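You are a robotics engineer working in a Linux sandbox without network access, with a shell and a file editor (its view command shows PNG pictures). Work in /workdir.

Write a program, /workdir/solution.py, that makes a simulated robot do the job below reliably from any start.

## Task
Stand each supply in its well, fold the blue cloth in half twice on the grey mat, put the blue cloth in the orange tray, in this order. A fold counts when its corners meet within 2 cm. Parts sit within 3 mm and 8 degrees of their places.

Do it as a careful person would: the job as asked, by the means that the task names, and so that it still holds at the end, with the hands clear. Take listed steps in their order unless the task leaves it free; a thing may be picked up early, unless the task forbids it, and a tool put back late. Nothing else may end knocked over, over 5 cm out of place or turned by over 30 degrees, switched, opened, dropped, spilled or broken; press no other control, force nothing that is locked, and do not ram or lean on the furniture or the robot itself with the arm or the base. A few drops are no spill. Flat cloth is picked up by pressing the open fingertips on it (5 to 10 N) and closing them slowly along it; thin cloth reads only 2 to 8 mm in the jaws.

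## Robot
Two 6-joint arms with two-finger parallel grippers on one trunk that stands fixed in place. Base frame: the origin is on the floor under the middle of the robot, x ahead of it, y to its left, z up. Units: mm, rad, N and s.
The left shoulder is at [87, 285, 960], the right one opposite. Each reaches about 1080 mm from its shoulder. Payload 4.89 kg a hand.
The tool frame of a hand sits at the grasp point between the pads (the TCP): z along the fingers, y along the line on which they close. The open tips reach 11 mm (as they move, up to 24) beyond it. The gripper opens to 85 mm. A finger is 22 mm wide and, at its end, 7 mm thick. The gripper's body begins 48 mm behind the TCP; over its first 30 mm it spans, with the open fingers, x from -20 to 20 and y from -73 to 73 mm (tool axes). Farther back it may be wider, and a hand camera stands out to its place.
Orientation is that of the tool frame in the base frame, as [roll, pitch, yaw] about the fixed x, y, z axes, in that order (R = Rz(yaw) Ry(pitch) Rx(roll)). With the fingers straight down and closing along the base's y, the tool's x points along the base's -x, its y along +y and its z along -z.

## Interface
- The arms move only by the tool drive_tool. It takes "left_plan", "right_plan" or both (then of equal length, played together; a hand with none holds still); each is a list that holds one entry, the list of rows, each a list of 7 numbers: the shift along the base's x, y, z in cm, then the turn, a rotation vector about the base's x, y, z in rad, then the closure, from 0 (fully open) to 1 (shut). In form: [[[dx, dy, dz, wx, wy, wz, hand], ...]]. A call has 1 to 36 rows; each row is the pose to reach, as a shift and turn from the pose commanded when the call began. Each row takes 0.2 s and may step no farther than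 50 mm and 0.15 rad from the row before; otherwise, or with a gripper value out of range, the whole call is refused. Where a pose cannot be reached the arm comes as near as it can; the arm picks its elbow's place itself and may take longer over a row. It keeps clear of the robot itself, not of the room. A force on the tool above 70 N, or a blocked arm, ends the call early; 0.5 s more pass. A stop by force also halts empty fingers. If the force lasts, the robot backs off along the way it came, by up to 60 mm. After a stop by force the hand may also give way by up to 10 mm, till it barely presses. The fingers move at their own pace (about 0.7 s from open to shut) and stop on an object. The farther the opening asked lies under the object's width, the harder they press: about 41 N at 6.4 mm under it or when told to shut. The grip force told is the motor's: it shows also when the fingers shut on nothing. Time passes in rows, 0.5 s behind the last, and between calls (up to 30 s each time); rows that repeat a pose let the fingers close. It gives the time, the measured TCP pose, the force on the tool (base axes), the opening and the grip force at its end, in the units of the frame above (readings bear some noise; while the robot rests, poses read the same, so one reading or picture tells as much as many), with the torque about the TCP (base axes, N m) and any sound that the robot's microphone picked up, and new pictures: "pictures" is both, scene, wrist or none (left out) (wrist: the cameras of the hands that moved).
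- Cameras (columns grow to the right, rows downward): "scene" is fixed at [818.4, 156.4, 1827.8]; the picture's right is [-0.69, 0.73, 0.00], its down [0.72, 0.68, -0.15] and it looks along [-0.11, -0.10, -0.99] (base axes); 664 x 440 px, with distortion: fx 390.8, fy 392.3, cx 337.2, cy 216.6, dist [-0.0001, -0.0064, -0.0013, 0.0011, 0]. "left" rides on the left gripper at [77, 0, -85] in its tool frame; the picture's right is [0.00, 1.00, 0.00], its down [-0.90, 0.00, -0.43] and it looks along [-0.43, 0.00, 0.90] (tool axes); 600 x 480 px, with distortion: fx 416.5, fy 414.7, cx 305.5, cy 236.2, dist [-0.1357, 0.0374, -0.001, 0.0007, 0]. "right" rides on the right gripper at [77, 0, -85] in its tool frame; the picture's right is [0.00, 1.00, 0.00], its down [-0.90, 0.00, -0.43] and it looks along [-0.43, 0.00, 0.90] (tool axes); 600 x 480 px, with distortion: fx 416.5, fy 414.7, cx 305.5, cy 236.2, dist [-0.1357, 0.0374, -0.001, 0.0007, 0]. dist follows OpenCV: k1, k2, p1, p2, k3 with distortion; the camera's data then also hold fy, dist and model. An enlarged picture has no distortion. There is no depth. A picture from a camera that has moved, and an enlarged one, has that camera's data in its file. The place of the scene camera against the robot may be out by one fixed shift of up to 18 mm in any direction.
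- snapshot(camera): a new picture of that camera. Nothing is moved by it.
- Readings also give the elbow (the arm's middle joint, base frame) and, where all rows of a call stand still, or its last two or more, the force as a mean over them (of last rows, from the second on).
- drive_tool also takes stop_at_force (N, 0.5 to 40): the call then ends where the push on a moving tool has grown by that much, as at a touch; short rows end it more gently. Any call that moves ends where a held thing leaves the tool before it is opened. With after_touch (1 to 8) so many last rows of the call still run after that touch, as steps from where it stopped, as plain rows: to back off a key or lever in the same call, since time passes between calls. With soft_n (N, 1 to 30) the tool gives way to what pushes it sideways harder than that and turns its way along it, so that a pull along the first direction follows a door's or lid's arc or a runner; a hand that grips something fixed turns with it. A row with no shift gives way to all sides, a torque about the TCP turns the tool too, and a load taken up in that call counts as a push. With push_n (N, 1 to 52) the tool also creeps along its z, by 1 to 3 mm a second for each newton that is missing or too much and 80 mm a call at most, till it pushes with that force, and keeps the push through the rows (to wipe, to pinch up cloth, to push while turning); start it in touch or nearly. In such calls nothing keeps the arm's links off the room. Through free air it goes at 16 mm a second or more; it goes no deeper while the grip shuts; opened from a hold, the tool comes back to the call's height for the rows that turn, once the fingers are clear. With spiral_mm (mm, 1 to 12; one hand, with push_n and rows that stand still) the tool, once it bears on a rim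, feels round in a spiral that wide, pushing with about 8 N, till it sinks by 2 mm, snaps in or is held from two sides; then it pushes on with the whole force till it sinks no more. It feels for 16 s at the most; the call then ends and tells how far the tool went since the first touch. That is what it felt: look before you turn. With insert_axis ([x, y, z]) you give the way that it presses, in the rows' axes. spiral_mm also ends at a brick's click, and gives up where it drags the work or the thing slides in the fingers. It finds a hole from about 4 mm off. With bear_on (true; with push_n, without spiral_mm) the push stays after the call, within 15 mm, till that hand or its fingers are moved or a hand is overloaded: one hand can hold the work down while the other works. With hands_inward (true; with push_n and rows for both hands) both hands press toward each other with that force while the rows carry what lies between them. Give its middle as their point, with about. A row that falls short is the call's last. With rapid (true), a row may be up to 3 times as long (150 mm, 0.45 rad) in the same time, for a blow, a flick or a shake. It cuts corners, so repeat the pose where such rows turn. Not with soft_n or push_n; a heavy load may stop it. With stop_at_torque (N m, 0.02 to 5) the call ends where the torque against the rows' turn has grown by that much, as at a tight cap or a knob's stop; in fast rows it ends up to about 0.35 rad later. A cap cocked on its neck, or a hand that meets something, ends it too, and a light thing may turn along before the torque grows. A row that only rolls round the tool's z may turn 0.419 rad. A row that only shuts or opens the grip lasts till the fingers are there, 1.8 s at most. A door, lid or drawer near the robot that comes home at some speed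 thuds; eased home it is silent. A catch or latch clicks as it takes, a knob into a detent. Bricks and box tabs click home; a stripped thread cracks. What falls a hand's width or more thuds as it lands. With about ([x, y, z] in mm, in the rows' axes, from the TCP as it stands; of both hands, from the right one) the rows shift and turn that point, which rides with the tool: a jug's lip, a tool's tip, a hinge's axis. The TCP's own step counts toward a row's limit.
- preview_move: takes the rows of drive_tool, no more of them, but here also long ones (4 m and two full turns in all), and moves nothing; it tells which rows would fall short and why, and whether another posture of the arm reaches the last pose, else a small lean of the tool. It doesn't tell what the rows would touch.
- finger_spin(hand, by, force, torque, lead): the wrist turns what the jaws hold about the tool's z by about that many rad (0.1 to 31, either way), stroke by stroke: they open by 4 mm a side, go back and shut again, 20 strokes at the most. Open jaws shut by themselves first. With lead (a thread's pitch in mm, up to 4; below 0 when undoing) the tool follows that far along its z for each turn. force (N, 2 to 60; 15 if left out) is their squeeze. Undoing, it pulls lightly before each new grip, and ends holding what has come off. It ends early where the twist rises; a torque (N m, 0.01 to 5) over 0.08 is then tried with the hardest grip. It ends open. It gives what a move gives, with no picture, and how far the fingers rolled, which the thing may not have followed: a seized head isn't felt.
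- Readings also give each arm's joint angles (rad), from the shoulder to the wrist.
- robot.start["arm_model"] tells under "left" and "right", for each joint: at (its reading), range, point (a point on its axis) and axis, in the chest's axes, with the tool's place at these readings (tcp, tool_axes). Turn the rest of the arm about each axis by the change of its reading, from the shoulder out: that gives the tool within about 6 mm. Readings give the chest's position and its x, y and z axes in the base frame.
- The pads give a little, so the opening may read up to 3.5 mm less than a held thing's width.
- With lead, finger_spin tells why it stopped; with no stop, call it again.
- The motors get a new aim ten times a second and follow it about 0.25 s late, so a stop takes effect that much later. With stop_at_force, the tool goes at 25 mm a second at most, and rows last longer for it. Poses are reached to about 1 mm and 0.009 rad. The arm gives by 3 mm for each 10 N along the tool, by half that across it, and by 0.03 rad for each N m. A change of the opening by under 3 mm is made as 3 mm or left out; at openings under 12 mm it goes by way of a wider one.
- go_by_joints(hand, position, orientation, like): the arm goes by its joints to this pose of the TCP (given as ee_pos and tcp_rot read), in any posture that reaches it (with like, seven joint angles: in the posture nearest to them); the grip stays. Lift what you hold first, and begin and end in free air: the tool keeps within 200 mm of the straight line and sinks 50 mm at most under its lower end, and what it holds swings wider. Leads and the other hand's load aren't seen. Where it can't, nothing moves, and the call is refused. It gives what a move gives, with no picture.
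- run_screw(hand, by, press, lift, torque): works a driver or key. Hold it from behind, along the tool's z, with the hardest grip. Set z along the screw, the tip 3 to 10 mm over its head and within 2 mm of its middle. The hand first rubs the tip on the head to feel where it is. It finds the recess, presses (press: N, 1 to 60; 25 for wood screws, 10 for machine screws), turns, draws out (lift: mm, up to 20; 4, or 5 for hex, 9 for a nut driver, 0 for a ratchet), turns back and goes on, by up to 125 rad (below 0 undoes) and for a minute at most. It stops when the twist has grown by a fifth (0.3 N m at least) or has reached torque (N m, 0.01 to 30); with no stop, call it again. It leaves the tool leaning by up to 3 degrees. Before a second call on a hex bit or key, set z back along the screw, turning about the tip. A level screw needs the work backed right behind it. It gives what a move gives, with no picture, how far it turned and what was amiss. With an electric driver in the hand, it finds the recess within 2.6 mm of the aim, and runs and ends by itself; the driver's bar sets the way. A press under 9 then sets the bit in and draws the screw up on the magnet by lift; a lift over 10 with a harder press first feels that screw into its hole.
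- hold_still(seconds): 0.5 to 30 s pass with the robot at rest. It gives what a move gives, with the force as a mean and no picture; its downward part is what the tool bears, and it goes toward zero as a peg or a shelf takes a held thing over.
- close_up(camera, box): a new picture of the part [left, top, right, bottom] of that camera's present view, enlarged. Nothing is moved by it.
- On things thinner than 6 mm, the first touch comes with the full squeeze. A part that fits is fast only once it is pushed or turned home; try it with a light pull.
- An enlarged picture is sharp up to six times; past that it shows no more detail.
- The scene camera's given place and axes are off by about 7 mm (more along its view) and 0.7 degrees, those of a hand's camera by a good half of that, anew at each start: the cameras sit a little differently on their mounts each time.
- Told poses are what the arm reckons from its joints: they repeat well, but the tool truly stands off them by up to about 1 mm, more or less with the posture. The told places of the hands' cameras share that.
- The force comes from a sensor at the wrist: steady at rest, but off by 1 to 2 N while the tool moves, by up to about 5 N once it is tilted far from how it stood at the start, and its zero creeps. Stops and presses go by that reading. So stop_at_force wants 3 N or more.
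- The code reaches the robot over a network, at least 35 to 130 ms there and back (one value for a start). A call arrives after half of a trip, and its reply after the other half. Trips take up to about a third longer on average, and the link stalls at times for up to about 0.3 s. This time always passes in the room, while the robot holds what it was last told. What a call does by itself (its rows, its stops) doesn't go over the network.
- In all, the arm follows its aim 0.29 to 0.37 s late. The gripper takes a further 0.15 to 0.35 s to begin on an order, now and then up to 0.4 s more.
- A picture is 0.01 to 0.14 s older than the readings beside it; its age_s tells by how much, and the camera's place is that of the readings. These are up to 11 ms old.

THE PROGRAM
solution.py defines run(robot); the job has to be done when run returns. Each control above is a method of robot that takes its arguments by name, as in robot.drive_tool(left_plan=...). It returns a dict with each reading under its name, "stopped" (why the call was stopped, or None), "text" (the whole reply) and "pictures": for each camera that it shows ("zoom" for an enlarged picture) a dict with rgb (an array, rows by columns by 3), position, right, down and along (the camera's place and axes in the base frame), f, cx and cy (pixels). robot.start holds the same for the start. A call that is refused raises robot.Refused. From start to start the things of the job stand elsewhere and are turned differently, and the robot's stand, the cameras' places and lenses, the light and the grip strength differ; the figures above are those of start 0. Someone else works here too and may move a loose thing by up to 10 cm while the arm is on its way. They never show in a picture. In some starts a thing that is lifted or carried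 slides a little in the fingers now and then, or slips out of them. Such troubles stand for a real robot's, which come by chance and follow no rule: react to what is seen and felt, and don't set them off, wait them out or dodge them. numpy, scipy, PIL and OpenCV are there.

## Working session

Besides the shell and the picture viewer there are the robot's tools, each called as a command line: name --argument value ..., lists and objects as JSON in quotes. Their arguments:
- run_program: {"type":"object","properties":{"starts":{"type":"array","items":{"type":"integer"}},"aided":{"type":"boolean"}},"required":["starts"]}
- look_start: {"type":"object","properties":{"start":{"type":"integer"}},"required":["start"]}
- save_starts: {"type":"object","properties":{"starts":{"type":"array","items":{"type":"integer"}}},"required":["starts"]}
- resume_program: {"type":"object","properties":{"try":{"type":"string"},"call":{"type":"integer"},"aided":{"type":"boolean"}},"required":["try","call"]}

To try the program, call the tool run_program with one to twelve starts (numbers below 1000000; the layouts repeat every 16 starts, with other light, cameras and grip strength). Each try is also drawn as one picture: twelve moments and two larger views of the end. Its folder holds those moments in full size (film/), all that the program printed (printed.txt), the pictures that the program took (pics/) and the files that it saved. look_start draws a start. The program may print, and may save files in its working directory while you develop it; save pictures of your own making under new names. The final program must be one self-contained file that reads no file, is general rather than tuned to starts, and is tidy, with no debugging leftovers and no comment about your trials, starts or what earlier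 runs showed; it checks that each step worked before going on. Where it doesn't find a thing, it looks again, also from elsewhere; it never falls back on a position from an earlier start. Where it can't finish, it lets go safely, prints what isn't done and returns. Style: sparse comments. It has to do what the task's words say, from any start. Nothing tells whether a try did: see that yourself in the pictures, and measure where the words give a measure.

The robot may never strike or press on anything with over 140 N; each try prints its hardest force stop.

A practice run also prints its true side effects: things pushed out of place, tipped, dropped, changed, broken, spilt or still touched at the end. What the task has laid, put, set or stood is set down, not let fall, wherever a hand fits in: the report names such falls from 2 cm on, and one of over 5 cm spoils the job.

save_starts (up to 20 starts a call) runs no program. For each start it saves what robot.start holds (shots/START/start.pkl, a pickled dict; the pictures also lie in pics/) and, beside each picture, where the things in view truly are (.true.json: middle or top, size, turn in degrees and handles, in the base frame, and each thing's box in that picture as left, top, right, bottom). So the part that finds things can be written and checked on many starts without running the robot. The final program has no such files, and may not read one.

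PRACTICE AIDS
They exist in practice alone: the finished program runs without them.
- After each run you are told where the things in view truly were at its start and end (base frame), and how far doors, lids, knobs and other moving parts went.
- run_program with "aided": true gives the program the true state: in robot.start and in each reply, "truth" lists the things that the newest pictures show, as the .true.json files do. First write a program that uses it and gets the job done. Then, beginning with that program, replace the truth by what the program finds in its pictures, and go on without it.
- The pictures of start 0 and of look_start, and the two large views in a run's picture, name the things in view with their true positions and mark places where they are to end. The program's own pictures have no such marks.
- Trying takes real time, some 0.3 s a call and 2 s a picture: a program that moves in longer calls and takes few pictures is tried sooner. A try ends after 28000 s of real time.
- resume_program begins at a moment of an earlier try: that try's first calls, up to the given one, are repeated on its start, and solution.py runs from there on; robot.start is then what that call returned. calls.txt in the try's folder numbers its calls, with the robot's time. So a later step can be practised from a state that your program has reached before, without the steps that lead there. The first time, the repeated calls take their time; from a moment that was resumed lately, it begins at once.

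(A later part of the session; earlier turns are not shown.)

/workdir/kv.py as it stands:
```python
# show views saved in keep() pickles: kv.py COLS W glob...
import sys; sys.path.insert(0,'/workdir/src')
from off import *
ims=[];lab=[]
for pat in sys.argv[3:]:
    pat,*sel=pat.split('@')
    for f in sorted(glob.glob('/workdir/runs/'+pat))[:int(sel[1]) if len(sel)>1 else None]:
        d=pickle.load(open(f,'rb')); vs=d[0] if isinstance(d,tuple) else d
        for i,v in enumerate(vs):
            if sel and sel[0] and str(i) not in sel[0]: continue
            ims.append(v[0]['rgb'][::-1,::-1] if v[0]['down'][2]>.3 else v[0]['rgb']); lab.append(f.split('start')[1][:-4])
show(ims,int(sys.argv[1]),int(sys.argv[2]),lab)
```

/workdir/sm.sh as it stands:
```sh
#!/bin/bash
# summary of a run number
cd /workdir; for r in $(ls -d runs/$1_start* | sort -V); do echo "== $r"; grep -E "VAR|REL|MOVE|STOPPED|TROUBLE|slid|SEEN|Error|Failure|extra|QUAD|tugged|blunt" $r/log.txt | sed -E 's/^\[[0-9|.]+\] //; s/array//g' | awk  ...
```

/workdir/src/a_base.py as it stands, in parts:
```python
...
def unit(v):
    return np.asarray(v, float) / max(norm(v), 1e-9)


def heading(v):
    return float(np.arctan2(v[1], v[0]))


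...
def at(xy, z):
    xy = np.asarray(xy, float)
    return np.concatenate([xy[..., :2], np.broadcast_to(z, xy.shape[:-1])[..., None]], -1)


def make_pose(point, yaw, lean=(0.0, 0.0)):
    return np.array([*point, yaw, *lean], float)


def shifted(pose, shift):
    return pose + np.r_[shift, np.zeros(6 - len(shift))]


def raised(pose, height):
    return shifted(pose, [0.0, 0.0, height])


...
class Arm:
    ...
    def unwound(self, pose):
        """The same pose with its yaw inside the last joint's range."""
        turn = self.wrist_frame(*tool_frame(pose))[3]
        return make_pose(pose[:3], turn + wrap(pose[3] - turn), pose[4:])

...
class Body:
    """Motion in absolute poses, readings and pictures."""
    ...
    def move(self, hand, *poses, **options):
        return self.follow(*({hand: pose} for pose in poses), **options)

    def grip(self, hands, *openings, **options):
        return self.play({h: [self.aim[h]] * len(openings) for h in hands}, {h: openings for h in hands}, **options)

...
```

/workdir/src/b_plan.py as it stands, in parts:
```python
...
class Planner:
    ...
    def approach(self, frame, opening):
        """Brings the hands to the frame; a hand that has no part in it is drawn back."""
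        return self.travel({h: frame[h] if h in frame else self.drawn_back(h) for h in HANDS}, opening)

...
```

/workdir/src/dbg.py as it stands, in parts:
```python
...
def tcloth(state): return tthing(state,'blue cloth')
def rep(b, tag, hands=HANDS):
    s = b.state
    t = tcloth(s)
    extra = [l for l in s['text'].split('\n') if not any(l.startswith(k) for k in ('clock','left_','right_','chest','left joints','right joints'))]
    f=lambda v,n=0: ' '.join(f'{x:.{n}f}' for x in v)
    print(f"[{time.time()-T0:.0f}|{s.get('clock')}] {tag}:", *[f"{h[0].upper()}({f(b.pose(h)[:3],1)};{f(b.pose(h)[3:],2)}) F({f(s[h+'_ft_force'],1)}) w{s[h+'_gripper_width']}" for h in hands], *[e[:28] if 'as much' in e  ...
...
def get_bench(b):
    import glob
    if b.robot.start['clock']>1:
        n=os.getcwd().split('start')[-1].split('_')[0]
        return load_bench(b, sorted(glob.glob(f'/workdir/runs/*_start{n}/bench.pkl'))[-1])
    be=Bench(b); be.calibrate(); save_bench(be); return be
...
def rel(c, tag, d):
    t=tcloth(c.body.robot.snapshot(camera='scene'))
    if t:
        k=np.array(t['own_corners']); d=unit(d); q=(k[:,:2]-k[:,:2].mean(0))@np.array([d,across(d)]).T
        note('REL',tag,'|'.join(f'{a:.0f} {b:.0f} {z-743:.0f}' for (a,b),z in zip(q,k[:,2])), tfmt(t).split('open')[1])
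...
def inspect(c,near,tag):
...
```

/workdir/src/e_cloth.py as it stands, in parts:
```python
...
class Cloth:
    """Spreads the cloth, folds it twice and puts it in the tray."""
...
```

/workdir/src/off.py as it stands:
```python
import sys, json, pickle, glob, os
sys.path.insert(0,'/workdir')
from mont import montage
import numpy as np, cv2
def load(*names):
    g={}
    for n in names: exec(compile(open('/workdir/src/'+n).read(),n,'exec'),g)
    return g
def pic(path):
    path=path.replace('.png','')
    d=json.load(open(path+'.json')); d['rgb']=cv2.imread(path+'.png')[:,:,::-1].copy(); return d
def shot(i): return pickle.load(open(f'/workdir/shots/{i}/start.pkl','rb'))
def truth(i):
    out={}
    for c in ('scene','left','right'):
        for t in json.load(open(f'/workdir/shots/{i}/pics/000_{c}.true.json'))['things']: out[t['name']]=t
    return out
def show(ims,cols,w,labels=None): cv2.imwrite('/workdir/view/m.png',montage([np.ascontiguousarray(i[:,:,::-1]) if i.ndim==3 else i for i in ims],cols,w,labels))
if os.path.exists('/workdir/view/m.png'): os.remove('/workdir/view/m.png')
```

run_program --starts '[1,2,6,8,9,13,17,24,25,26,28,30]' --aided true

```text
start 1: the program ran to its end; ended at 210 s after 106 calls; force stops 0; side effects: none; picture: runs/030_start1/film.png
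truly, at the start (base frame, mm): glue stick middle [794.0, 115.0, 784.0], turned 122.0 degrees; small alcohol bottle middle [672.0, 215.0, 792.0], turned 138.0 degrees; grease pot middle [664.0, 287.0, 768.0], turned -35.0 degrees; dust brush middle [751.0, 188.0, 779.0], turned -66.0 degrees; scouring block middle [697.0, 140.0, 770.0], turned 72.0 degrees; blue cloth middle [818.0, -71.0, 761.0], its own corners [[837.0, 34.0, 743.0], [848.0, -62.0, 743.0], [885.0, -140.0, 743.0], [724.0, -72.0, 743.0]], 30% lying open; grey mat top [815.0, -100.0, 742.0], turned -90.0 degrees; care tray top [800.0, -420.0, 744.0], turned -90.0 degrees; orange tray middle [800.0, -420.0, 751.0], turned -90.0 degrees
truly, at the end (base frame, mm): glue stick middle [794.0, 115.0, 784.0], turned 122.0 degrees; small alcohol bottle middle [672.0, 215.0, 792.0], turned 138.0 degrees; grease pot middle [664.0, 287.0, 768.0], turned -35.0 degrees; dust brush middle [751.0, 188.0, 779.0], turned -66.0 degrees; scouring block middle [697.0, 140.0, 770.0], turned 72.0 degrees; blue cloth middle [787.0, -407.0, 749.0], its own corners [[724.0, -324.0, 747.0], [735.0, -359.0, 746.0], [731.0, -354.0, 745.0], [725.0, -411.0, 763.0]], 29% lying open; grey mat top [815.0, -100.0, 742.0], turned -90.0 degrees; care tray top [800.0, -420.0, 744.0], turned -90.0 degrees; orange tray middle [800.0, -420.0, 751.0], turned -90.0 degrees

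start 2: the program ran to its end; ended at 102 s after 40 calls; force stops 0; side effects: none; picture: runs/030_start2/film.png
truly, at the start (base frame, mm): glue stick middle [742.0, 267.0, 784.0], turned -133.0 degrees; small alcohol bottle middle [747.0, 171.0, 792.0], turned 13.0 degrees; grease pot middle [691.0, 213.0, 768.0], turned 10.0 degrees; dust brush middle [749.0, 341.0, 779.0], turned -82.0 degrees; scouring block middle [667.0, 461.0, 770.0], turned -125.0 degrees; blue cloth middle [765.0, -79.0, 760.0], its own corners [[751.0, 22.0, 743.0], [792.0, -55.0, 743.0], [854.0, -129.0, 743.0], [676.0, -105.0, 743.0]], 30% lying open; grey mat top [815.0, -50.0, 742.0], turned -90.0 degrees; care tray top [800.0, -370.0, 744.0], turned -90.0 degrees; orange tray middle [800.0, -370.0, 751.0], turned -90.0 degrees
truly, at the end (base frame, mm): glue stick middle [742.0, 267.0, 784.0], turned -133.0 degrees; small alcohol bottle middle [747.0, 171.0, 792.0], turned 13.0 degrees; grease pot middle [691.0, 213.0, 768.0], turned 10.0 degrees; dust brush middle [749.0, 341.0, 779.0], turned -82.0 degrees; blue cloth middle [801.0, -102.0, 753.0], its own corners [[812.0, 13.0, 743.0], [899.0, -127.0, 743.0], [828.0, -27.0, 743.0], [674.0, -165.0, 778.0]], 40% lying open; grey mat top [815.0, -50.0, 742.0], turned -90.0 degrees; care tray top [800.0, -370.0, 744.0], turned -90.0 degrees; orange tray middle [800.0, -370.0, 751.0], turned -90.0 degrees

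start 6: the program ran to its end; ended at 246 s after 124 calls; force stops 0; side effects: none; picture: runs/030_start6/film.png
truly, at the start (base frame, mm): glue stick middle [797.0, 190.0, 784.0], turned -104.0 degrees; small alcohol bottle middle [690.0, 417.0, 792.0], turned -92.0 degrees; grease pot middle [694.0, 339.0, 768.0], turned -96.0 degrees; dust brush middle [646.0, 245.0, 779.0], turned -93.0 degrees; scouring block middle [785.0, 288.0, 770.0], turned -160.0 degrees; blue cloth middle [774.0, -30.0, 761.0], its own corners [[764.0, 78.0, 743.0], [785.0, -15.0, 743.0], [860.0, -85.0, 743.0], [682.0, -43.0, 743.0]], 30% lying open; grey mat top [815.0, -50.0, 742.0], turned -90.0 degrees; care tray top [800.0, -370.0, 744.0], turned -90.0 degrees; orange tray middle [800.0, -370.0, 751.0], turned -90.0 degrees
truly, at the end (base frame, mm): glue stick middle [797.0, 190.0, 784.0], turned -104.0 degrees; small alcohol bottle middle [690.0, 417.0, 792.0], turned -92.0 degrees; grease pot middle [694.0, 339.0, 768.0], turned -96.0 degrees; dust brush middle [646.0, 245.0, 779.0], turned -93.0 degrees; scouring block middle [785.0, 288.0, 770.0], turned -160.0 degrees; blue cloth middle [818.0, -358.0, 750.0], its own corners [[873.0, -370.0, 764.0], [883.0, -304.0, 746.0], [891.0, -324.0, 750.0], [881.0, -352.0, 760.0]], 24% lying open; grey mat top [815.0, -50.0, 742.0], turned -90.0 degrees; care tray top [800.0, -370.0, 744.0], turned -90.0 degrees; orange tray middle [800.0, -370.0, 751.0], turned -90.0 degrees; safety goggles middle [1170.0, -550.0, 777.0], turned -110.0 degrees

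start 8: the program ran to its end; ended at 226 s after 105 calls; force stops 0; side effects: none; picture: runs/030_start8/film.png
truly, at the start (base frame, mm): glue stick middle [632.0, 152.0, 784.0], turned -168.0 degrees; small alcohol bottle middle [697.0, 156.0, 792.0], turned -67.0 degrees; grease pot middle [731.0, 69.0, 768.0], turned 19.0 degrees; dust brush middle [758.0, 304.0, 779.0], turned -116.0 degrees; scouring block middle [786.0, 423.0, 770.0], turned -149.0 degrees; blue cloth middle [814.0, -185.0, 757.0], its own corners [[901.0, -93.0, 744.0], [843.0, -170.0, 743.0], [870.0, -285.0, 743.0], [706.0, -166.0, 743.0]], 36% lying open; grey mat top [815.0, -150.0, 742.0], turned -90.0 degrees; care tray top [800.0, -470.0, 744.0], turned -90.0 degrees
truly, at the end (base frame, mm): glue stick middle [632.0, 152.0, 784.0], turned -168.0 degrees; small alcohol bottle middle [697.0, 156.0, 792.0], turned -67.0 degrees; grease pot middle [731.0, 69.0, 768.0], turned 19.0 degrees; dust brush middle [758.0, 304.0, 779.0], turned -116.0 degrees; scouring block middle [786.0, 423.0, 770.0], turned -149.0 degrees; blue cloth middle [801.0, -458.0, 749.0], its own corners [[735.0, -382.0, 745.0], [741.0, -419.0, 746.0], [740.0, -416.0, 745.0], [732.0, -401.0, 747.0]], 29% lying open; grey mat top [815.0, -150.0, 742.0], turned -90.0 degrees; care tray top [800.0, -470.0, 744.0], turned -90.0 degrees; orange tray middle [800.0, -470.0, 751.0], turned -90.0 degrees

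start 9: the program ran to its end; ended at 225 s after 115 calls; force stops 0; side effects: none; picture: runs/030_start9/film.png
truly, at the start (base frame, mm): glue stick middle [741.0, 253.0, 784.0], turned -86.0 degrees; small alcohol bottle middle [781.0, 408.0, 792.0], turned -90.0 degrees; grease pot middle [768.0, 178.0, 768.0], turned -150.0 degrees; dust brush middle [743.0, 302.0, 779.0], turned -102.0 degrees; scouring block middle [701.0, 208.0, 770.0], turned 96.0 degrees; blue cloth middle [823.0, -65.0, 762.0], its own corners [[818.0, 45.0, 744.0], [847.0, -39.0, 743.0], [904.0, -114.0, 743.0], [732.0, -85.0, 743.0]], 30% lying open; care tray top [850.0, -370.0, 744.0], turned -90.0 degrees; orange tray middle [850.0, -370.0, 751.0], turned -90.0 degrees
truly, at the end (base frame, mm): glue stick middle [741.0, 253.0, 784.0], turned -86.0 degrees; small alcohol bottle middle [781.0, 408.0, 792.0], turned -90.0 degrees; grease pot middle [768.0, 178.0, 768.0], turned -150.0 degrees; dust brush middle [743.0, 302.0, 779.0], turned -102.0 degrees; scouring block middle [701.0, 208.0, 770.0], turned 96.0 degrees; blue cloth middle [842.0, -354.0, 750.0], its own corners [[756.0, -308.0, 745.0], [780.0, -323.0, 746.0], [778.0, -306.0, 745.0], [758.0, -331.0, 746.0]], 28% lying open; grey mat top [865.0, -50.0, 742.0], turned -90.0 degrees; care tray top [850.0, -370.0, 744.0], turned -90.0 degrees; orange tray middle [850.0, -370.0, 751.0], turned -90.0 degrees

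start 13: the program ran to its end; ended at 216 s after 115 calls; force stops 0; side effects: none; picture: runs/030_start13/film.png
truly, at the start (base frame, mm): glue stick middle [658.0, 247.0, 784.0], turned 48.0 degrees; small alcohol bottle middle [732.0, 240.0, 792.0], turned -35.0 degrees; grease pot middle [691.0, 316.0, 768.0], turned 31.0 degrees; dust brush middle [778.0, 444.0, 779.0], turned -91.0 degrees; scouring block middle [663.0, 375.0, 770.0], turned 71.0 degrees; blue cloth middle [823.0, -48.0, 759.0], its own corners [[791.0, 59.0, 744.0], [824.0, -27.0, 743.0], [923.0, -108.0, 743.0], [728.0, -76.0, 743.0]], 33% lying open; grey mat top [815.0, 0.0, 742.0], turned -90.0 degrees; care tray top [800.0, -320.0, 744.0], turned -90.0 degrees; orange tray middle [800.0, -320.0, 751.0], turned -90.0 degrees
truly, at the end (base frame, mm): glue stick middle [658.0, 247.0, 784.0], turned 48.0 degrees; small alcohol bottle middle [732.0, 240.0, 792.0], turned -35.0 degrees; grease pot middle [691.0, 316.0, 768.0], turned 31.0 degrees; dust brush middle [778.0, 444.0, 779.0], turned -91.0 degrees; scouring block middle [663.0, 375.0, 770.0], turned 71.0 degrees; blue cloth middle [799.0, -310.0, 750.0], its own corners [[843.0, -252.0, 745.0], [842.0, -255.0, 747.0], [854.0, -275.0, 761.0], [855.0, -299.0, 754.0]], 22% lying open; grey mat top [815.0, 0.0, 742.0], turned -90.0 degrees; care tray top [800.0, -320.0, 744.0], turned -90.0 degrees; orange tray middle [800.0, -320.0, 751.0], turned -90.0 degrees; safety goggles middle [1170.0, -500.0, 777.0], turned -110.0 degrees

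start 17: the program ran to its end; ended at 216 s after 105 calls; force stops 0; side effects: none; picture: runs/030_start17/film.png
truly, at the start (base frame, mm): glue stick middle [794.0, 115.0, 784.0], turned 122.0 degrees; small alcohol bottle middle [672.0, 215.0, 792.0], turned 138.0 degrees; grease pot middle [664.0, 287.0, 768.0], turned -35.0 degrees; dust brush middle [751.0, 188.0, 779.0], turned -66.0 degrees; scouring block middle [697.0, 140.0, 770.0], turned 72.0 degrees; blue cloth middle [818.0, -71.0, 761.0], its own corners [[837.0, 34.0, 743.0], [848.0, -62.0, 743.0], [885.0, -140.0, 743.0], [724.0, -72.0, 743.0]], 30% lying open; grey mat top [815.0, -100.0, 742.0], turned -90.0 degrees; care tray top [800.0, -420.0, 744.0], turned -90.0 degrees; orange tray middle [800.0, -420.0, 751.0], turned -90.0 degrees
truly, at the end (base frame, mm): glue stick middle [794.0, 115.0, 784.0], turned 122.0 degrees; small alcohol bottle middle [672.0, 215.0, 792.0], turned 138.0 degrees; grease pot middle [664.0, 287.0, 768.0], turned -35.0 degrees; dust brush middle [751.0, 188.0, 779.0], turned -66.0 degrees; scouring block middle [697.0, 140.0, 770.0], turned 72.0 degrees; blue cloth middle [793.0, -402.0, 749.0], its own corners [[737.0, -324.0, 762.0], [731.0, -365.0, 746.0], [732.0, -363.0, 745.0], [733.0, -336.0, 749.0]], 29% lying open; grey mat top [815.0, -100.0, 742.0], turned -90.0 degrees; care tray top [800.0, -420.0, 744.0], turned -90.0 degrees; orange tray middle [800.0, -420.0, 751.0], turned -90.0 degrees

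start 24: the program ran to its end; ended at 191 s after 105 calls; force stops 0; side effects: none; picture: runs/030_start24/film.png
truly, at the start (base frame, mm): glue stick middle [632.0, 152.0, 784.0], turned -168.0 degrees; small alcohol bottle middle [697.0, 156.0, 792.0], turned -67.0 degrees; grease pot middle [731.0, 69.0, 768.0], turned 19.0 degrees; dust brush middle [758.0, 304.0, 779.0], turned -116.0 degrees; scouring block middle [786.0, 423.0, 770.0], turned -149.0 degrees; blue cloth middle [814.0, -185.0, 757.0], its own corners [[901.0, -93.0, 744.0], [843.0, -170.0, 743.0], [870.0, -285.0, 743.0], [706.0, -166.0, 743.0]], 36% lying open; grey mat top [815.0, -150.0, 742.0], turned -90.0 degrees; care tray top [800.0, -470.0, 744.0], turned -90.0 degrees
truly, at the end (base frame, mm): glue stick middle [632.0, 152.0, 784.0], turned -168.0 degrees; small alcohol bottle middle [697.0, 156.0, 792.0], turned -67.0 degrees; grease pot middle [731.0, 69.0, 768.0], turned 19.0 degrees; dust brush middle [758.0, 304.0, 779.0], turned -116.0 degrees; scouring block middle [786.0, 423.0, 770.0], turned -149.0 degrees; blue cloth middle [785.0, -463.0, 750.0], its own corners [[711.0, -388.0, 745.0], [720.0, -428.0, 746.0], [719.0, -428.0, 745.0], [729.0, -467.0, 759.0]], 28% lying open; grey mat top [815.0, -150.0, 742.0], turned -90.0 degrees; care tray top [800.0, -470.0, 744.0], turned -90.0 degrees; orange tray middle [800.0, -470.0, 751.0], turned -90.0 degrees

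start 25: the program ran to its end; ended at 219 s after 106 calls; force stops 0; side effects: none; picture: runs/030_start25/film.png
truly, at the start (base frame, mm): glue stick middle [741.0, 253.0, 784.0], turned -86.0 degrees; small alcohol bottle middle [781.0, 408.0, 792.0], turned -90.0 degrees; grease pot middle [768.0, 178.0, 768.0], turned -150.0 degrees; dust brush middle [743.0, 302.0, 779.0], turned -102.0 degrees; scouring block middle [701.0, 208.0, 770.0], turned 96.0 degrees; blue cloth middle [823.0, -65.0, 762.0], its own corners [[818.0, 45.0, 744.0], [847.0, -39.0, 743.0], [904.0, -114.0, 743.0], [732.0, -85.0, 743.0]], 30% lying open; grey mat top [865.0, -50.0, 742.0], turned -90.0 degrees; care tray top [850.0, -370.0, 744.0], turned -90.0 degrees; orange tray middle [850.0, -370.0, 751.0], turned -90.0 degrees
truly, at the end (base frame, mm): glue stick middle [741.0, 253.0, 784.0], turned -86.0 degrees; small alcohol bottle middle [781.0, 408.0, 792.0], turned -90.0 degrees; grease pot middle [768.0, 178.0, 768.0], turned -150.0 degrees; dust brush middle [743.0, 302.0, 779.0], turned -102.0 degrees; scouring block middle [701.0, 208.0, 770.0], turned 96.0 degrees; blue cloth middle [852.0, -357.0, 750.0], its own corners [[906.0, -337.0, 762.0], [891.0, -291.0, 745.0], [893.0, -290.0, 749.0], [902.0, -317.0, 762.0]], 22% lying open; care tray top [850.0, -370.0, 744.0], turned -90.0 degrees; orange tray middle [850.0, -370.0, 751.0], turned -90.0 degrees; safety goggles middle [1220.0, -550.0, 777.0], turned -110.0 degrees

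start 26: the program ran to its end; ended at 102 s after 41 calls; force stops 0; side effects: none; picture: runs/030_start26/film.png
truly, at the start (base frame, mm): glue stick middle [764.0, 357.0, 784.0], turned 42.0 degrees; small alcohol bottle middle [638.0, 215.0, 792.0], turned 168.0 degrees; grease pot middle [759.0, 126.0, 768.0], turned -16.0 degrees; dust brush middle [695.0, 297.0, 779.0], turned -116.0 degrees; scouring block middle [721.0, 223.0, 770.0], turned -77.0 degrees; blue cloth middle [815.0, -89.0, 758.0], its own corners [[831.0, 24.0, 743.0], [843.0, -72.0, 743.0], [884.0, -159.0, 743.0], [717.0, -87.0, 743.0]], 33% lying open; grey mat top [815.0, -100.0, 742.0], turned -90.0 degrees; care tray top [800.0, -420.0, 744.0], turned -90.0 degrees
truly, at the end (base frame, mm): glue stick middle [764.0, 357.0, 784.0], turned 42.0 degrees; small alcohol bottle middle [638.0, 215.0, 792.0], turned 168.0 degrees; grease pot middle [759.0, 126.0, 768.0], turned -16.0 degrees; dust brush middle [695.0, 297.0, 779.0], turned -116.0 degrees; scouring block middle [721.0, 223.0, 770.0], turned -77.0 degrees; blue cloth middle [819.0, -10.0, 756.0], its own corners [[720.0, -12.0, 743.0], [851.0, -21.0, 743.0], [758.0, -74.0, 743.0], [733.0, 51.0, 752.0]], 31% lying open; grey mat top [815.0, -100.0, 742.0], turned -90.0 degrees; care tray top [800.0, -420.0, 744.0], turned -90.0 degrees

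start 28: the program ran to its end; ended at 100 s after 41 calls; force stops 0; side effects: none; picture: runs/030_start28/film.png
truly, at the start (base frame, mm): glue stick middle [800.0, 135.0, 784.0], turned 30.0 degrees; small alcohol bottle middle [643.0, 396.0, 792.0], turned 21.0 degrees; grease pot middle [646.0, 139.0, 768.0], turned 72.0 degrees; dust brush middle [682.0, 239.0, 779.0], turned -82.0 degrees; scouring block middle [676.0, 301.0, 770.0], turned 171.0 degrees; blue cloth middle [771.0, -165.0, 759.0], its own corners [[789.0, -45.0, 744.0], [797.0, -149.0, 743.0], [852.0, -239.0, 743.0], [670.0, -167.0, 743.0]], 34% lying open; grey mat top [815.0, -150.0, 742.0], turned -90.0 degrees; care tray top [800.0, -470.0, 744.0], turned -90.0 degrees; orange tray middle [800.0, -470.0, 751.0], turned -90.0 degrees
truly, at the end (base frame, mm): glue stick middle [800.0, 135.0, 784.0], turned 30.0 degrees; small alcohol bottle middle [643.0, 396.0, 792.0], turned 21.0 degrees; grease pot middle [646.0, 139.0, 768.0], turned 72.0 degrees; dust brush middle [682.0, 239.0, 779.0], turned -82.0 degrees; scouring block middle [676.0, 301.0, 770.0], turned 171.0 degrees; blue cloth middle [856.0, -194.0, 754.0], its own corners [[849.0, -247.0, 748.0], [883.0, -26.0, 747.0], [908.0, -154.0, 743.0], [816.0, -283.0, 743.0]], 45% lying open; grey mat top [815.0, -150.0, 742.0], turned -90.0 degrees; care tray top [800.0, -470.0, 744.0], turned -90.0 degrees; orange tray middle [800.0, -470.0, 751.0], turned -90.0 degrees

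start 30: the program ran to its end; ended at 306 s after 135 calls; force stops 0; side effects: none; picture: runs/030_start30/film.png
truly, at the start (base frame, mm): glue stick middle [708.0, 268.0, 784.0], turned 149.0 degrees; small alcohol bottle middle [743.0, 350.0, 792.0], turned 128.0 degrees; grease pot middle [633.0, 201.0, 768.0], turned 135.0 degrees; dust brush middle [754.0, 402.0, 779.0], turned -92.0 degrees; scouring block middle [638.0, 325.0, 770.0], turned -11.0 degrees; blue cloth middle [827.0, 24.0, 760.0], its own corners [[838.0, 137.0, 744.0], [839.0, 51.0, 743.0], [913.0, -40.0, 743.0], [756.0, -18.0, 743.0]], 33% lying open; grey mat top [815.0, 0.0, 742.0], turned -90.0 degrees; care tray top [800.0, -320.0, 744.0], turned -90.0 degrees; orange tray middle [800.0, -320.0, 751.0], turned -90.0 degrees
truly, at the end (base frame, mm): glue stick middle [708.0, 268.0, 784.0], turned 149.0 degrees; small alcohol bottle middle [743.0, 350.0, 792.0], turned 128.0 degrees; grease pot middle [633.0, 201.0, 768.0], turned 135.0 degrees; dust brush middle [754.0, 402.0, 779.0], turned -92.0 degrees; scouring block middle [638.0, 325.0, 770.0], turned -11.0 degrees; blue cloth middle [798.0, -317.0, 750.0], its own corners [[743.0, -322.0, 757.0], [736.0, -305.0, 755.0], [728.0, -282.0, 751.0], [732.0, -267.0, 756.0]], 24% lying open; grey mat top [815.0, 0.0, 742.0], turned -90.0 degrees; care tray top [800.0, -320.0, 744.0], turned -90.0 degrees; orange tray middle [800.0, -320.0, 751.0], turned -90.0 degrees
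```

```bash
cd /workdir && ./sm.sh 030
```

```text
== runs/030_start1
VAR 50 0.5
(0.3) S e-1 (0.91) QUAD [222 229 254 247.] [333 339.] TUG (0.95) QUAD [253 237 238 251.] [350 343.] TUG (0.98) QUAD [249 251 251 250.] [352 356.] blunt [2 9 6 2.] 1.02 REL FLAT 132 122 0|118 -129 0|-131 -123 4|-119 129 -2  0.98 gaps 252 252 251 249 360 350
(0.47) REL F1 -0 117 -35|-0 -111 3|3 -120 0|-2 114 -35  0.47 gaps 231 237 4 10 240 228
(0.23) REL F2 -19 4 16|18 -4 2|22 0 0|-21 -0 15  0.23 gaps 39 46 5 7 44 41
REL PAT -9 10 12|13 -7 2|19 -2 0|-22 -0 14  0.24 gaps 29 43 17 8 32 38
REL TRAY 38 -1 4|2 -7 3|8 -3 2|-48 11 20  0.29 gaps 37 60 88 6 31 56

== runs/030_start2
VAR 32 0.5
(0.3) S e-33 (0.39) S e-3 (0.4) REL FLAT 8 90 0|96 -50 0|24 50 0|-129 -90 35  0.4 gaps 165 210 228 123 43 231

== runs/030_start6
VAR 32 0.5
(0.3) S e-2 (0.89) QUAD [226 244 256 238.] [326 354.] TUG (0.94) QUAD [245 254 258 241.] [364 341.] TUG (0.97) QUAD [251 258 260 239.] [353 360.] TUG (0.97) QUAD [252 257 256 237.] [353 356.] TUG (0.97) REL FLAT 120 136 0|133 -115 0|-119 -132 4|-133 111 -2  0.97 gaps 251 243 254 253 360 348
(0.49) REL F1 0 -120 -30|-5 120 0|3 121 6|1 -122 -24  0.49 gaps 241 245 6 10 244 242
(0.24) REL F2 -25 0 10|21 3 0|23 -4 6|-19 1 22  0.24 gaps 47 45 13 9 48 46
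REL PAT -26 3 16|18 4 0|20 -3 4|-11 -4 16  0.23 gaps 47 33 17 8 48 34
REL TRAY -31 12 21|33 -5 3|12 -10 7|-14 3 17  0.24 gaps 69 31 20 22 51 50

== runs/030_start8
VAR 32 0.5
(0.36) S e-2 (0.86) QUAD [217 220 253 222.] [315 329.] TUG (0.96) QUAD [250 240 256 253.] [373 332.] TUG (0.99) QUAD [251 249 259 260.] [358 362.] blunt [6 1 9 6.] 1.01 REL FLAT 124 136 0|128 -118 1|-119 -136 5|-132 118 -2  0.99 gaps 254 254 257 248 365 351
(0.49) REL F1 1 119 -31|1 -116 7|2 -122 1|-4 118 -31  0.49 gaps 238 241 5 9 243 236
(0.22) REL F2 -15 3 15|15 -2 2|19 -0 0|-20 -1 13  0.22 gaps 33 41 7 5 37 37
REL PAT -9 6 12|12 -3 2|16 -1 0|-19 -1 13  0.22 gaps 25 37 12 5 29 33
REL TRAY 23 -0 2|-15 -3 3|-12 -2 2|4 5 4  0.29 gaps 37 17 19 3 34 20

== runs/030_start9
VAR 50 0.5
(0.3) S e-2 (0.86) QUAD [216 224 257 243.] [324 339.] TUG (0.93) QUAD [254 234 233 253.] [350 338.] TUG (0.96) QUAD [251 240 243 254.] [356 343.] TUG (0.99) QUAD [258 250 251 258.] [360 359.] blunt [3 4 0 6.] 1.03 REL FLAT 116 142 0|136 -110 0|-112 -143 10|-140 111 -2  0.99 gaps 253 256 258 250 365 354
(0.49) REL F1 2 120 -33|3 -113 2|-0 -122 0|-4 116 -32  0.49 gaps 236 240 7 10 244 232
(0.24) REL F2 -20 4 20|21 -0 3|27 -0 0|-27 -3 17  0.24 gaps 44 57 11 7 50 50
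REL PAT -11 7 13|16 -3 2|22 -3 0|-27 -2 12  0.25 gaps 31 50 18 6 37 44
REL TRAY 11 10 2|-8 -11 3|9 -12 2|-12 12 3  0.28 gaps 28 32 23 17 22 23

== runs/030_start13
VAR 50 0.5
(0.33) S e3 (0.88) QUAD [207 238 258 242.] [313 352.] TUG (0.95) QUAD [233 251 253 249.] [338 359.] TUG (0.97) QUAD [258 250 249 253.] [353 361.] TUG (0.99) QUAD [257 253 254 256.] [362 360.] blunt [8 6 8 2.] 1.02 REL FLAT 122 132 0|130 -120 0|-121 -131 3|-131 119 -2  0.99 gaps 252 250 253 251 358 354
(0.47) REL F1 4 116 0|5 110 1|-3 -120 -37|-6 -105 -41  0.47 gaps 6 16 225 233 239 219
(0.23) REL F2 19 -0 0|15 1 2|-9 -3 19|-25 3 8  0.23 gaps 5 20 45 30 34 40
REL PAT 16 2 0|12 2 2|-3 -8 16|-25 4 9  0.23 gaps 4 26 42 23 27 38
REL TRAY 19 3 2|16 4 4|-5 -5 18|-29 -3 11  0.22 gaps 4 25 49 27 30 46

== runs/030_start17
VAR 50 0.15
(0.3) S e2 (0.93) QUAD [210 236 258 251.] [339 335.] TUG (0.96) QUAD [251 251 245 252.] [361 345.] TUG (1.0) QUAD [254 250 258 255.] [359 360.] blunt [6 0 9 2.] 1.03 REL FLAT 123 138 0|128 -117 0|-118 -137 9|-133 117 -2  1.0 gaps 255 255 257 247 365 351
(0.48) REL F1 -4 119 -34|7 -112 1|6 -123 0|-9 115 -31  0.48 gaps 234 240 7 11 245 230
(0.23) REL F2 -16 4 19|15 -1 1|22 -3 0|-21 -1 17  0.23 gaps 36 46 7 7 43 39
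REL PAT -6 10 14|11 -4 1|18 -5 0|-22 -1 14  0.23 gaps 25 43 20 7 31 36
REL TRAY 23 -6 19|-18 4 3|-16 2 2|11 -1 6  0.29 gaps 44 27 18 2 43 29

== runs/030_start24
VAR 32 0.15
(0.36) S e-3 (0.93) QUAD [232 230 252 247.] [335 345.] TUG (0.99) QUAD [250 249 258 252.] [352 362.] TUG (1.0) QUAD [255 251 258 255.] [360 361.] blunt [5 4 9 3.] 1.03 REL FLAT 120 138 0|135 -116 0|-118 -135 5|-137 113 0  1.0 gaps 254 249 258 254 362 355
(0.48) REL F1 -2 116 -36|5 -113 4|6 -117 0|-8 113 -35  0.48 gaps 233 233 7 6 236 230
(0.23) REL F2 -14 5 13|16 -2 2|17 -2 0|-18 -1 8  0.23 gaps 33 36 9 2 34 35
REL PAT -5 9 15|12 -4 2|13 -3 0|-19 -3 13  0.24 gaps 24 35 19 2 26 33
REL TRAY 41 3 2|-0 -0 3|-0 1 2|-40 -3 16  0.28 gaps 41 43 82 1 41 42

== runs/030_start25
VAR 50 0.15
(0.3) S e-3 (0.82) QUAD [200 226 255 239.] [309 339.] TUG (0.93) QUAD [246 244 250 243.] [337 358.] TUG (0.99) QUAD [251 253 255 255.] [358 359.] blunt [1 8 0 9.] 1.02 REL FLAT 109 145 0|140 -105 0|-106 -143 10|-143 104 -2  0.99 gaps 252 250 255 249 360 351
(0.49) REL F1 -0 -117 -30|-4 119 1|2 122 9|2 -124 -19  0.49 gaps 238 248 13 10 242 244
(0.24) REL F2 -24 1 20|15 2 0|17 -4 5|-9 1 32  0.24 gaps 44 38 19 8 44 40
REL PAT -24 1 16|14 5 1|17 -1 3|-8 -5 17  0.24 gaps 41 29 17 7 43 29
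REL TRAY -29 -6 19|18 6 2|19 4 6|-9 -3 19  0.22 gaps 51 31 20 5 50 33

== runs/030_start26
VAR 32 0.15
(0.33) S e-28 (0.42) S e-33 (0.31) REL FLAT -46 2 0|86 -7 0|-7 -60 0|-33 65 9  0.31 gaps 131 128 65 107 73 139

== runs/030_start28
VAR 32 0.15
(0.34) S e-3 (0.45) S e-42 (0.45) REL FLAT -15 -70 5|19 152 4|44 24 0|-48 -106 0  0.45 gaps 224 158 49 130 110 266

== runs/030_start30
VAR 32 0.15
(0.33) S e-14 (0.77) S e3 (0.95) QUAD [244 241 238 249.] [353 335.] TUG (0.98) QUAD [249 255 250 258.] [355 360.] blunt [ 2 22  4  7.] 1.02 S e8 (0.92) QUAD [255 238 242 243.] [345 347.] TUG (0.96) REL FLAT 135 -113 0|-113 -125 0|-122 128 3|99 111 0  0.96 gaps 248 222 227 253 352 317
(0.47) REL F1 -1 117 -35|3 115 -28|0 -117 17|-3 -116 13  0.47 gaps 8 5 238 236 240 235
(0.23) REL F2 -23 -3 11|-13 -0 13|18 3 6|17 0 3  0.23 gaps 11 4 41 32 42 32
REL PAT -23 -4 10|-12 1 10|18 3 4|17 -0 2  0.23 gaps 12 4 41 31 42 30
REL TRAY -29 -5 14|-11 -0 12|13 5 8|27 -0 13  0.24 gaps 18 16 56 25 43 38
```

```bash
cd /workdir && for s in 1 8 9 24; do echo == $s $(grep VAR runs/030_start$s/log.txt); sed -n '/REL FLAT/,$p' runs/030_start$s/log.txt | grep -E "pinch|over|down|edge|turned|towed|pat|SEEN" | cut -c1-210; done; ls runs/030_start8/pics | tail -32 | tr '\n' ' '; cat seq.py
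```

```text
== 1 [9] VAR 50 0.5
[288|103.9] pinch: L(727.2 43.1 742.8;-1.61 -0.00 0.00) F(-0.6 -1.3 8.9) w2.3 R(717.1 -176.8 743.5;-1.60 0.00 -0.00) F(1.5 0.4 8.0) w2.9 ('838 56 743|820 -196 743|608 -193 745|619 64 741', 0.87, 760.0)
[344|115.4] down: L(578.9 -176.0 746.1;-0.01 -0.00 -0.00) F(0.8 -0.7 -0.6) w2.3 R(797.2 -177.3 746.6;-0.01 -0.09 -0.00) F(0.2 0.1 0.0) w2.9 ('570 -68 714|812 -70 745|820 -67 743|573 -70 715', 0.47, 762.0)
[368] SEEN k5 [ 705. -126.] [225. 127.] 0.44 582 -67 708|810 -68 746|819 -65 743|585 -69 708 open 0.47 gaps 231 237 4 10 240 228
[378|131.8] at edge: R(612.6 -116.5 740.0;-1.55 1.04 0.03) F(-1.4 0.6 1.9) w50.5 ('592 -67 706|810 -68 746|819 -65 743|594 -69 706', 0.45, 756.0)
[396|135.4] flat pinch: R(600.5 -115.0 738.9;-1.55 1.02 0.02) F(-34.0 1.3 0.9) w6.7 ('593 -69 717|804 -70 745|813 -67 743|598 -70 718', 0.46, 756.0)
[427|140.4] over: R(794.8 -112.0 754.3;-1.56 -0.42 -0.01) F(-0.9 0.4 2.4) w4.3 ('776 -64 756|810 -73 745|816 -68 743|769 -69 753', 0.23, 769.0)
[450] SEEN k6 [ 759. -130.] [131. 108.] 0.22 773 -64 759|809 -72 745|814 -68 743|770 -68 758 open 0.23 gaps 39 46 5 7 44 41
[487|169.1] pat: L(803.8 -77.4 747.6;0.86 -0.00 -0.00) F(-1.9 -1.4 8.7) w13.9 ('798 -43 751|816 -62 744|821 -57 743|782 -54 749', 0.24, 770.0)
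[533|184.8] pinch: R(741.4 -129.2 744.2;-1.58 0.09 -0.01) F(-3.8 0.0 8.7) w12.8 ('800 -46 756|821 -63 745|826 -59 743|786 -55 757', 0.21, 770.0)
[574|191.1] turned: R(763.7 -167.8 752.9;0.12 -0.07 0.49) F(-1.9 0.3 3.1) w3.2 ('680 -101 759|700 -81 745|695 -76 743|688 -128 757', 0.22, 772.0)
[609|197.8] towed: R(800.6 -449.3 755.1;0.12 -0.07 0.49) F(-1.3 1.0 3.9) w3.2 ('724 -324 756|735 -359 747|731 -354 745|724 -410 762', 0.26, 782.0)
== 8 [11] VAR 32 0.5
[298|118.5] pinch: L(764.0 3.3 743.7;-1.50 0.00 -0.00) F(-2.4 0.7 9.0) w2.8 R(772.2 -214.4 743.1;-1.49 0.01 -0.01) F(-1.1 0.1 6.3) w2.8 ('871 28 743|876 -226 744|664 -242 744|653 15 743', 0.85, 769.0)
[349|129.7] down: L(582.9 -226.1 746.5;-0.00 0.00 -0.00) F(0.1 -0.1 -0.4) w2.8 R(801.7 -226.9 747.7;-0.00 -0.09 -0.00) F(0.5 0.7 0.2) w2.8 ('571 -117 718|817 -118 750|823 -116 744|574 -122 719', 0.48, 764.0)
[371] SEEN k5 [ 711. -176.] [225. 126.] 0.44 581 -117 712|816 -117 750|822 -116 744|583 -122 712 open 0.49 gaps 238 241 5 9 243 236
[383|146.6] at edge: R(615.2 -148.2 740.9;-1.55 1.03 0.02) F(-12.3 0.0 1.4) w51.9 ('597 -117 708|816 -117 750|822 -116 744|600 -121 708', 0.47, 755.0)
[403|150.1] flat pinch: R(602.1 -147.7 738.2;-1.55 1.00 0.02) F(-48.5 -2.2 -4.5) w10.8 ('597 -116 720|808 -119 750|815 -117 743|599 -120 720', 0.46, 754.0)
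[435|155.2] over: R(802.7 -145.2 755.1;-1.56 -0.42 -0.00) F(-0.6 0.9 3.0) w4.3 ('785 -115 754|815 -120 745|819 -119 743|780 -119 750', 0.21, 769.0)
[458] SEEN k6 [ 763. -182.] [129. 104.] 0.2 779 -114 758|809 -119 745|813 -117 743|774 -118 756 open 0.22 gaps 33 41 7 5 37 37
[495|185.2] pat: R(805.9 -127.2 747.7;0.92 0.00 -0.00) F(-1.8 -0.6 8.0) w14.0 ('791 -109 747|809 -119 743|813 -117 743|778 -115 747', 0.23, 767.0)
[538|200.4] pinch: R(748.4 -182.5 744.2;-1.54 0.08 0.00) F(-2.0 0.5 6.8) w10.8 ('789 -106 756|811 -113 745|815 -110 743|780 -115 757', 0.19, 768.0)
[581|206.7] turned: R(768.2 -216.8 753.2;0.12 -0.07 0.50) F(0.5 0.4 1.1) w3.2 ('700 -166 755|710 -141 745|710 -136 743|706 -180 758', 0.2, 777.0)
[621|213.4] towed: R(805.5 -495.3 755.3;0.12 -0.07 0.50) F(0.6 0.4 2.3) w3.2 ('735 -382 745|741 -420 746|740 -417 745|732 -402 747', 0.26, 781.0)
== 9 [9] VAR 50 0.5
[355|126.1] pinch: L(794.3 66.0 743.7;-1.46 0.00 -0.00) F(1.1 -0.1 8.1) w2.4 R(815.8 -151.3 743.7;-1.46 0.00 -0.00) F(0.5 0.2 7.4) w2.8 ('903 95 743|925 -158 743|713 -188 750|684 67 742', 0.87, 763.0)
[406|137.4] down: L(628.5 -193.3 746.4;-0.00 0.09 -0.01) F(0.5 -0.7 -1.1) w2.4 R(846.4 -194.6 746.9;0.00 -0.00 -0.00) F(-0.1 0.3 0.3) w2.8 ('621 -85 714|864 -84 745|872 -86 743|625 -91 717', 0.49, 762.0)
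[423] SEEN k6 [ 753. -144.] [232. 132.] 0.46 630 -84 710|863 -83 745|872 -86 743|634 -90 711 open 0.49 gaps 236 240 7 10 244 232
[434|152.1] at edge: R(658.3 -130.8 740.7;-1.56 1.05 0.01) F(-1.7 -3.6 0.6) w50.0 ('638 -84 707|863 -83 745|872 -86 743|639 -90 709', 0.47, 755.0)
[448|155.1] flat pinch: R(650.3 -130.0 740.8;-1.55 1.04 0.02) F(-23.5 -2.5 0.7) w6.8 ('631 -90 719|853 -86 745|863 -88 743|643 -92 715', 0.45, 753.0)
[480|160.7] over: R(845.7 -128.5 757.5;-1.56 -0.29 0.09) F(-3.0 1.6 7.1) w3.2 ('825 -84 759|864 -88 746|870 -88 743|819 -90 751', 0.24, 775.0)
[507] SEEN k7 [ 808. -144.] [133. 111.] 0.23 822 -83 763|862 -87 746|868 -87 743|814 -90 760 open 0.24 gaps 44 57 11 7 50 50
[538|187.3] pat: R(856.2 -90.1 747.6;0.86 -0.00 0.00) F(-2.1 -0.9 8.1) w14.0 ('836 -77 746|862 -87 743|868 -87 743|821 -84 748', 0.25, 770.0)
[576|202.3] pinch: R(788.4 -144.0 744.7;-1.58 0.08 -0.00) F(-3.2 -0.2 9.0) w3.2 ('831 -78 764|859 -83 745|865 -82 743|818 -92 767', 0.18, 778.0)
[619|208.5] turned: R(815.4 -183.4 752.9;0.17 -0.08 0.49) F(-0.7 1.1 0.2) w3.2 ('744 -148 768|746 -114 746|746 -106 743|763 -163 774', 0.19, 786.0)
[651|213.8] towed: R(853.4 -396.0 754.6;0.17 -0.08 0.49) F(-0.4 0.8 0.8) w3.2 ('757 -309 750|780 -324 747|778 -307 745|760 -335 755', 0.26, 789.0)
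== 24 [10] VAR 32 0.15
[242|91.8] pinch: L(766.7 -18.1 743.3;-1.49 0.01 0.00) F(-2.1 1.4 8.3) w3.1 R(782.4 -236.0 743.5;-1.48 0.00 -0.00) F(-1.9 -0.2 7.8) w2.7 ('874 13 743|888 -241 743|673 -259 745|655 -6 743', 0.87, 762.0)
[299|103.8] down: L(583.7 -263.3 746.5;-0.01 0.00 -0.00) F(0.4 0.2 0.2) w2.3 R(801.4 -265.5 747.3;-0.01 -0.10 -0.00) F(1.0 0.9 0.3) w2.7 ('570 -154 715|813 -156 745|818 -156 744|573 -160 717', 0.49, 763.0)
[319] SEEN k5 [ 706. -216.] [228. 132.] 0.45 579 -154 707|808 -149 747|812 -148 743|582 -160 708 open 0.48 gaps 233 233 7 6 236 230
[327|116.2] at edge: R(612.0 -187.6 740.4;1.61 1.05 0.04) F(-0.8 -2.3 3.6) w50.4 ('595 -153 706|808 -149 747|812 -148 743|598 -159 706', 0.45, 756.0)
[344|119.5] flat pinch: R(600.2 -187.9 739.9;1.60 1.03 0.03) F(-33.9 -3.5 1.1) w6.3 ('598 -153 722|802 -150 747|806 -150 744|599 -158 725', 0.45, 755.0)
[376|124.5] over: R(797.2 -180.9 754.7;1.60 -0.42 -0.02) F(-0.2 0.0 3.6) w4.8 ('782 -145 758|811 -152 747|812 -151 746|778 -152 750', 0.22, 771.0)
[398] SEEN k6 [ 764. -216.] [131. 103.] 0.2 780 -144 756|810 -151 745|811 -151 743|776 -150 751 open 0.23 gaps 33 36 9 2 34 35
[432|151.9] pat: R(807.4 -161.1 748.5;0.89 -0.00 -0.00) F(-1.2 -1.2 6.6) w14.5 ('801 -130 757|816 -142 744|817 -141 743|786 -140 747', 0.24, 770.0)
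[475|167.5] pinch: R(750.3 -214.4 747.2;-1.58 0.09 0.00) F(-1.5 0.9 9.8) w4.4 ('810 -128 756|828 -140 745|829 -140 743|793 -142 753', 0.2, 774.0)
[507|172.8] turned: R(768.7 -250.0 751.9;0.14 -0.02 0.15) F(-0.9 0.7 1.3) w3.1 ('677 -196 757|687 -177 745|686 -176 743|693 -213 756', 0.2, 775.0)
[541|178.8] towed: R(804.3 -499.8 753.8;0.14 -0.02 0.15) F(-0.2 0.6 2.1) w3.1 ('713 -388 745|721 -428 746|720 -429 745|729 -467 759', 0.25, 777.0)
089_zoom.json 089_zoom.png 090_scene.json 090_scene.png 091_scene.json 091_scene.png 093_zoom.json 093_zoom.png 097_left.json 097_left.png 098_zoom.json 098_zoom.png 099_scene.json 099_scene.png 105_scene.json 105_scene.png 107_scene.json 107_scene.png 114_right.json 114_right.png 117_right.json 117_right.png 121_scene.json 121_scene.png 123_zoom.json 123_zoom.png 126_right.json 126_right.png 127_zoom.json 127_zoom.png 128_scene.json 128_scene.png # rectified scene close-ups of runs, one row per run:  seq.py W half run...
import sys; sys.path.insert(0,'/workdir/src')
from off import *
g=load('a_base.py'); globals().update(g)
W=int(sys.argv[1]); rows=[]
for r in sys.argv[2:]:
    r,*sl=r.split(':')
    s=int(r.split('start')[1].split('_')[0])%16; mid=np.array(truth(s)['grey mat']['top'][:2] if s!=9 else [865,-50.]); row=[]
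    for f in sorted(glob.glob(f'/workdir/runs/{r}/pics/*zoom*.png')):
        p=pic(f)
        if p['position'][2]>1400:
            v=View(p,'scene'); G=Grid(mid,195,390/W,np.pi/2-np.pi/4*(s==4))
            if not v.shows(at(mid,744),60): continue
            im=v.sample(at(G.points,744)); im=np.clip(im*(105/np.median(im.mean(-1))),0,255).astype(np.uint8)[:,::-1]
            row.append((im,f"{r.split('start')[1]}:{os.path.basename(f)[:3]}"))
    if sl: row=row[int(sl[0] or 0):int(sl[1]) if len(sl)>1 and sl[1] else None]
    rows.append(row)
n=min(max(map(len,rows)),2000//W); ims=[];lab=[]
for row in rows:
    row+= [(np.zeros_like(row[0][0]),'')]*(-len(row)%n)
    ims+=[a for a,b in row]; lab+=[b for a,b in row]
show(ims,n,W,lab)
```

```bash
cd /workdir && cut -c1-110 runs/029_start1/calls.txt | sed -n 52,88p
```

```text
52 115.5 s drive_tool
53 116.6 s drive_tool
54 121.6 s drive_tool
55 123.6 s drive_tool
56 126.3 s drive_tool
57 129.7 s drive_tool
58 129.8 s close_up
59 129.9 s close_up
60 130.0 s close_up
61 130.1 s snapshot
62 130.4 s snapshot
63 133.7 s drive_tool
64 133.8 s close_up
65 136.8 s drive_tool
66 137.8 s drive_tool
67 137.9 s snapshot
68 137.9 s close_up
69 138.0 s snapshot
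70 141.0 s drive_tool
71 141.1 s snapshot
72 144.5 s drive_tool
73 146.1 s drive_tool
74 152.1 s drive_tool
75 153.2 s drive_tool
76 159.6 s drive_tool
77 163.8 s drive_tool
78 166.3 s drive_tool
79 167.7 s drive_tool
80 170.7 s drive_tool
81 170.7 s snapshot
82 171.9 s drive_tool
83 172.0 s close_up
84 176.6 s drive_tool
85 177.6 s drive_tool
86 177.6 s snapshot
87 177.7 s close_up
88 177.8 s snapshot
```

```bash
cd /workdir && cat > src/exp.py <<'EOF'

QUICK=True
def run(robot):
    b = Body(robot)
    be = get_bench(b); be.tray_hand='right'
    c = Cloth(be); h='right'
    def state():
        t=tcloth(robot.snapshot(camera='scene')); k=np.array(t['own_corners']); return k, unit(np.array(t['middle'][:2])-k[:,:2].mean(0))
    k,inw=state(); c.open_side=-inw
    def press(tag,secs,force,inset=6,wipe=0):
        k,_=state(); top=k[k[:,2]>k[:,2].mean()][:,:2].mean(0)
        pose=b.arm[h].unwound(make_pose(at(top+inset*inw,c.z),heading(inw)))
        be.plan.approach({h:shifted(pose,at(25*inw,60))},10)
        b.move(h,shifted(pose,at(25*inw,28)),raised(pose,9),speed=70)
        b.grip([h],*[10]*int(5*secs),push_n=force); rep(b,tag,[h])
        if wipe: b.move(h,shifted(b.aim[h],-wipe*inw),speed=20,push_n=force); rep(b,tag,[h])
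        b.move(h,raised(b.aim[h],70)); rel(c,tag,-inw)
    rel(c,'first',-inw)
    robot.hold_still(seconds=15); rel(c,'wait',-inw)
    press('2s',2,8)
    press('20s',20,8)
    robot.hold_still(seconds=15); rel(c,'wait',-inw)
    press('30N',4,30)
    inspect(c,k[:,:2].mean(0)+85*inw,'a')
    press('inner',4,8,25)
    press('wipe',1,2,25,8)
    inspect(c,k[:,:2].mean(0)+85*inw,'a')
EOF
./build.sh a_base.py b_plan.py c_room.py d_see.py e_cloth.py dbg.py exp.py logwrap.py
```

```text
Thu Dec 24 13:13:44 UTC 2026
```

resume_program --try "029_start1" --call 71 --aided true

```text
start 1: the program ran to its end; ended at 141 s after 1 calls; force stops 0; side effects: none; picture: runs/031_start1/film.png
truly, at the start (base frame, mm): glue stick middle [794.0, 115.0, 784.0], turned 122.0 degrees; small alcohol bottle middle [672.0, 215.0, 792.0], turned 138.0 degrees; grease pot middle [664.0, 287.0, 768.0], turned -35.0 degrees; dust brush middle [751.0, 188.0, 779.0], turned -66.0 degrees; scouring block middle [697.0, 140.0, 770.0], turned 72.0 degrees; blue cloth middle [818.0, -71.0, 761.0], its own corners [[837.0, 34.0, 743.0], [848.0, -62.0, 743.0], [885.0, -140.0, 743.0], [724.0, -72.0, 743.0]], 30% lying open; grey mat top [815.0, -100.0, 742.0], turned -90.0 degrees; care tray top [800.0, -420.0, 744.0], turned -90.0 degrees; orange tray middle [800.0, -420.0, 751.0], turned -90.0 degrees
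truly, at the end (base frame, mm): glue stick middle [794.0, 115.0, 784.0], turned 122.0 degrees; small alcohol bottle middle [672.0, 215.0, 792.0], turned 138.0 degrees; grease pot middle [664.0, 287.0, 768.0], turned -35.0 degrees; dust brush middle [751.0, 188.0, 779.0], turned -66.0 degrees; scouring block middle [697.0, 140.0, 770.0], turned 72.0 degrees; blue cloth middle [745.0, -54.0, 749.0], its own corners [[666.0, -54.0, 743.0], [670.0, -58.0, 763.0], [659.0, -45.0, 764.0], [666.0, -60.0, 744.0]], 26% lying open; grey mat top [815.0, -100.0, 742.0], turned -90.0 degrees; care tray top [800.0, -420.0, 744.0], turned -90.0 degrees; orange tray middle [800.0, -420.0, 751.0], turned -90.0 degrees
Traceback (most recent call last):
  File "solution.py", line 1290, in run
    _run(robot)
    ~~~~^^^^^^^
  File "solution.py", line 1263, in run
    k,inw=state(); c.open_side=-inw
          ~~~~~^^
  File "solution.py", line 1262, in state
    t=tcloth(robot.snapshot(camera='scene')); k=np.array(t['own_corners']); return k, unit(np.array(t['middle'][:2])-k[:,:2].mean(0))
                                                                                                    ~^^^^^^^^^^
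KeyError: 'middle'
```

```bash
cd /workdir && cut -c1-200 runs/031*/log.txt; python3 kv.py 3 600 '029_start1/k*_quarter.pkl' '031*/k*_a.pkl'
```

```text
Traceback (most recent call last):
  File "solution.py", line 1290, in run
    _run(robot)
    ~~~~^^^^^^^
  File "solution.py", line 1263, in run
    k,inw=state(); c.open_side=-inw
          ~~~~~^^
  File "solution.py", line 1262, in state
    t=tcloth(robot.snapshot(camera='scene')); k=np.array(t['own_corners']); return k, unit(np.array(t['middle'][:2])-k[:,:2].mean(0))
                                                                                                    ~^^^^^^^^^^
KeyError: 'middle'
```

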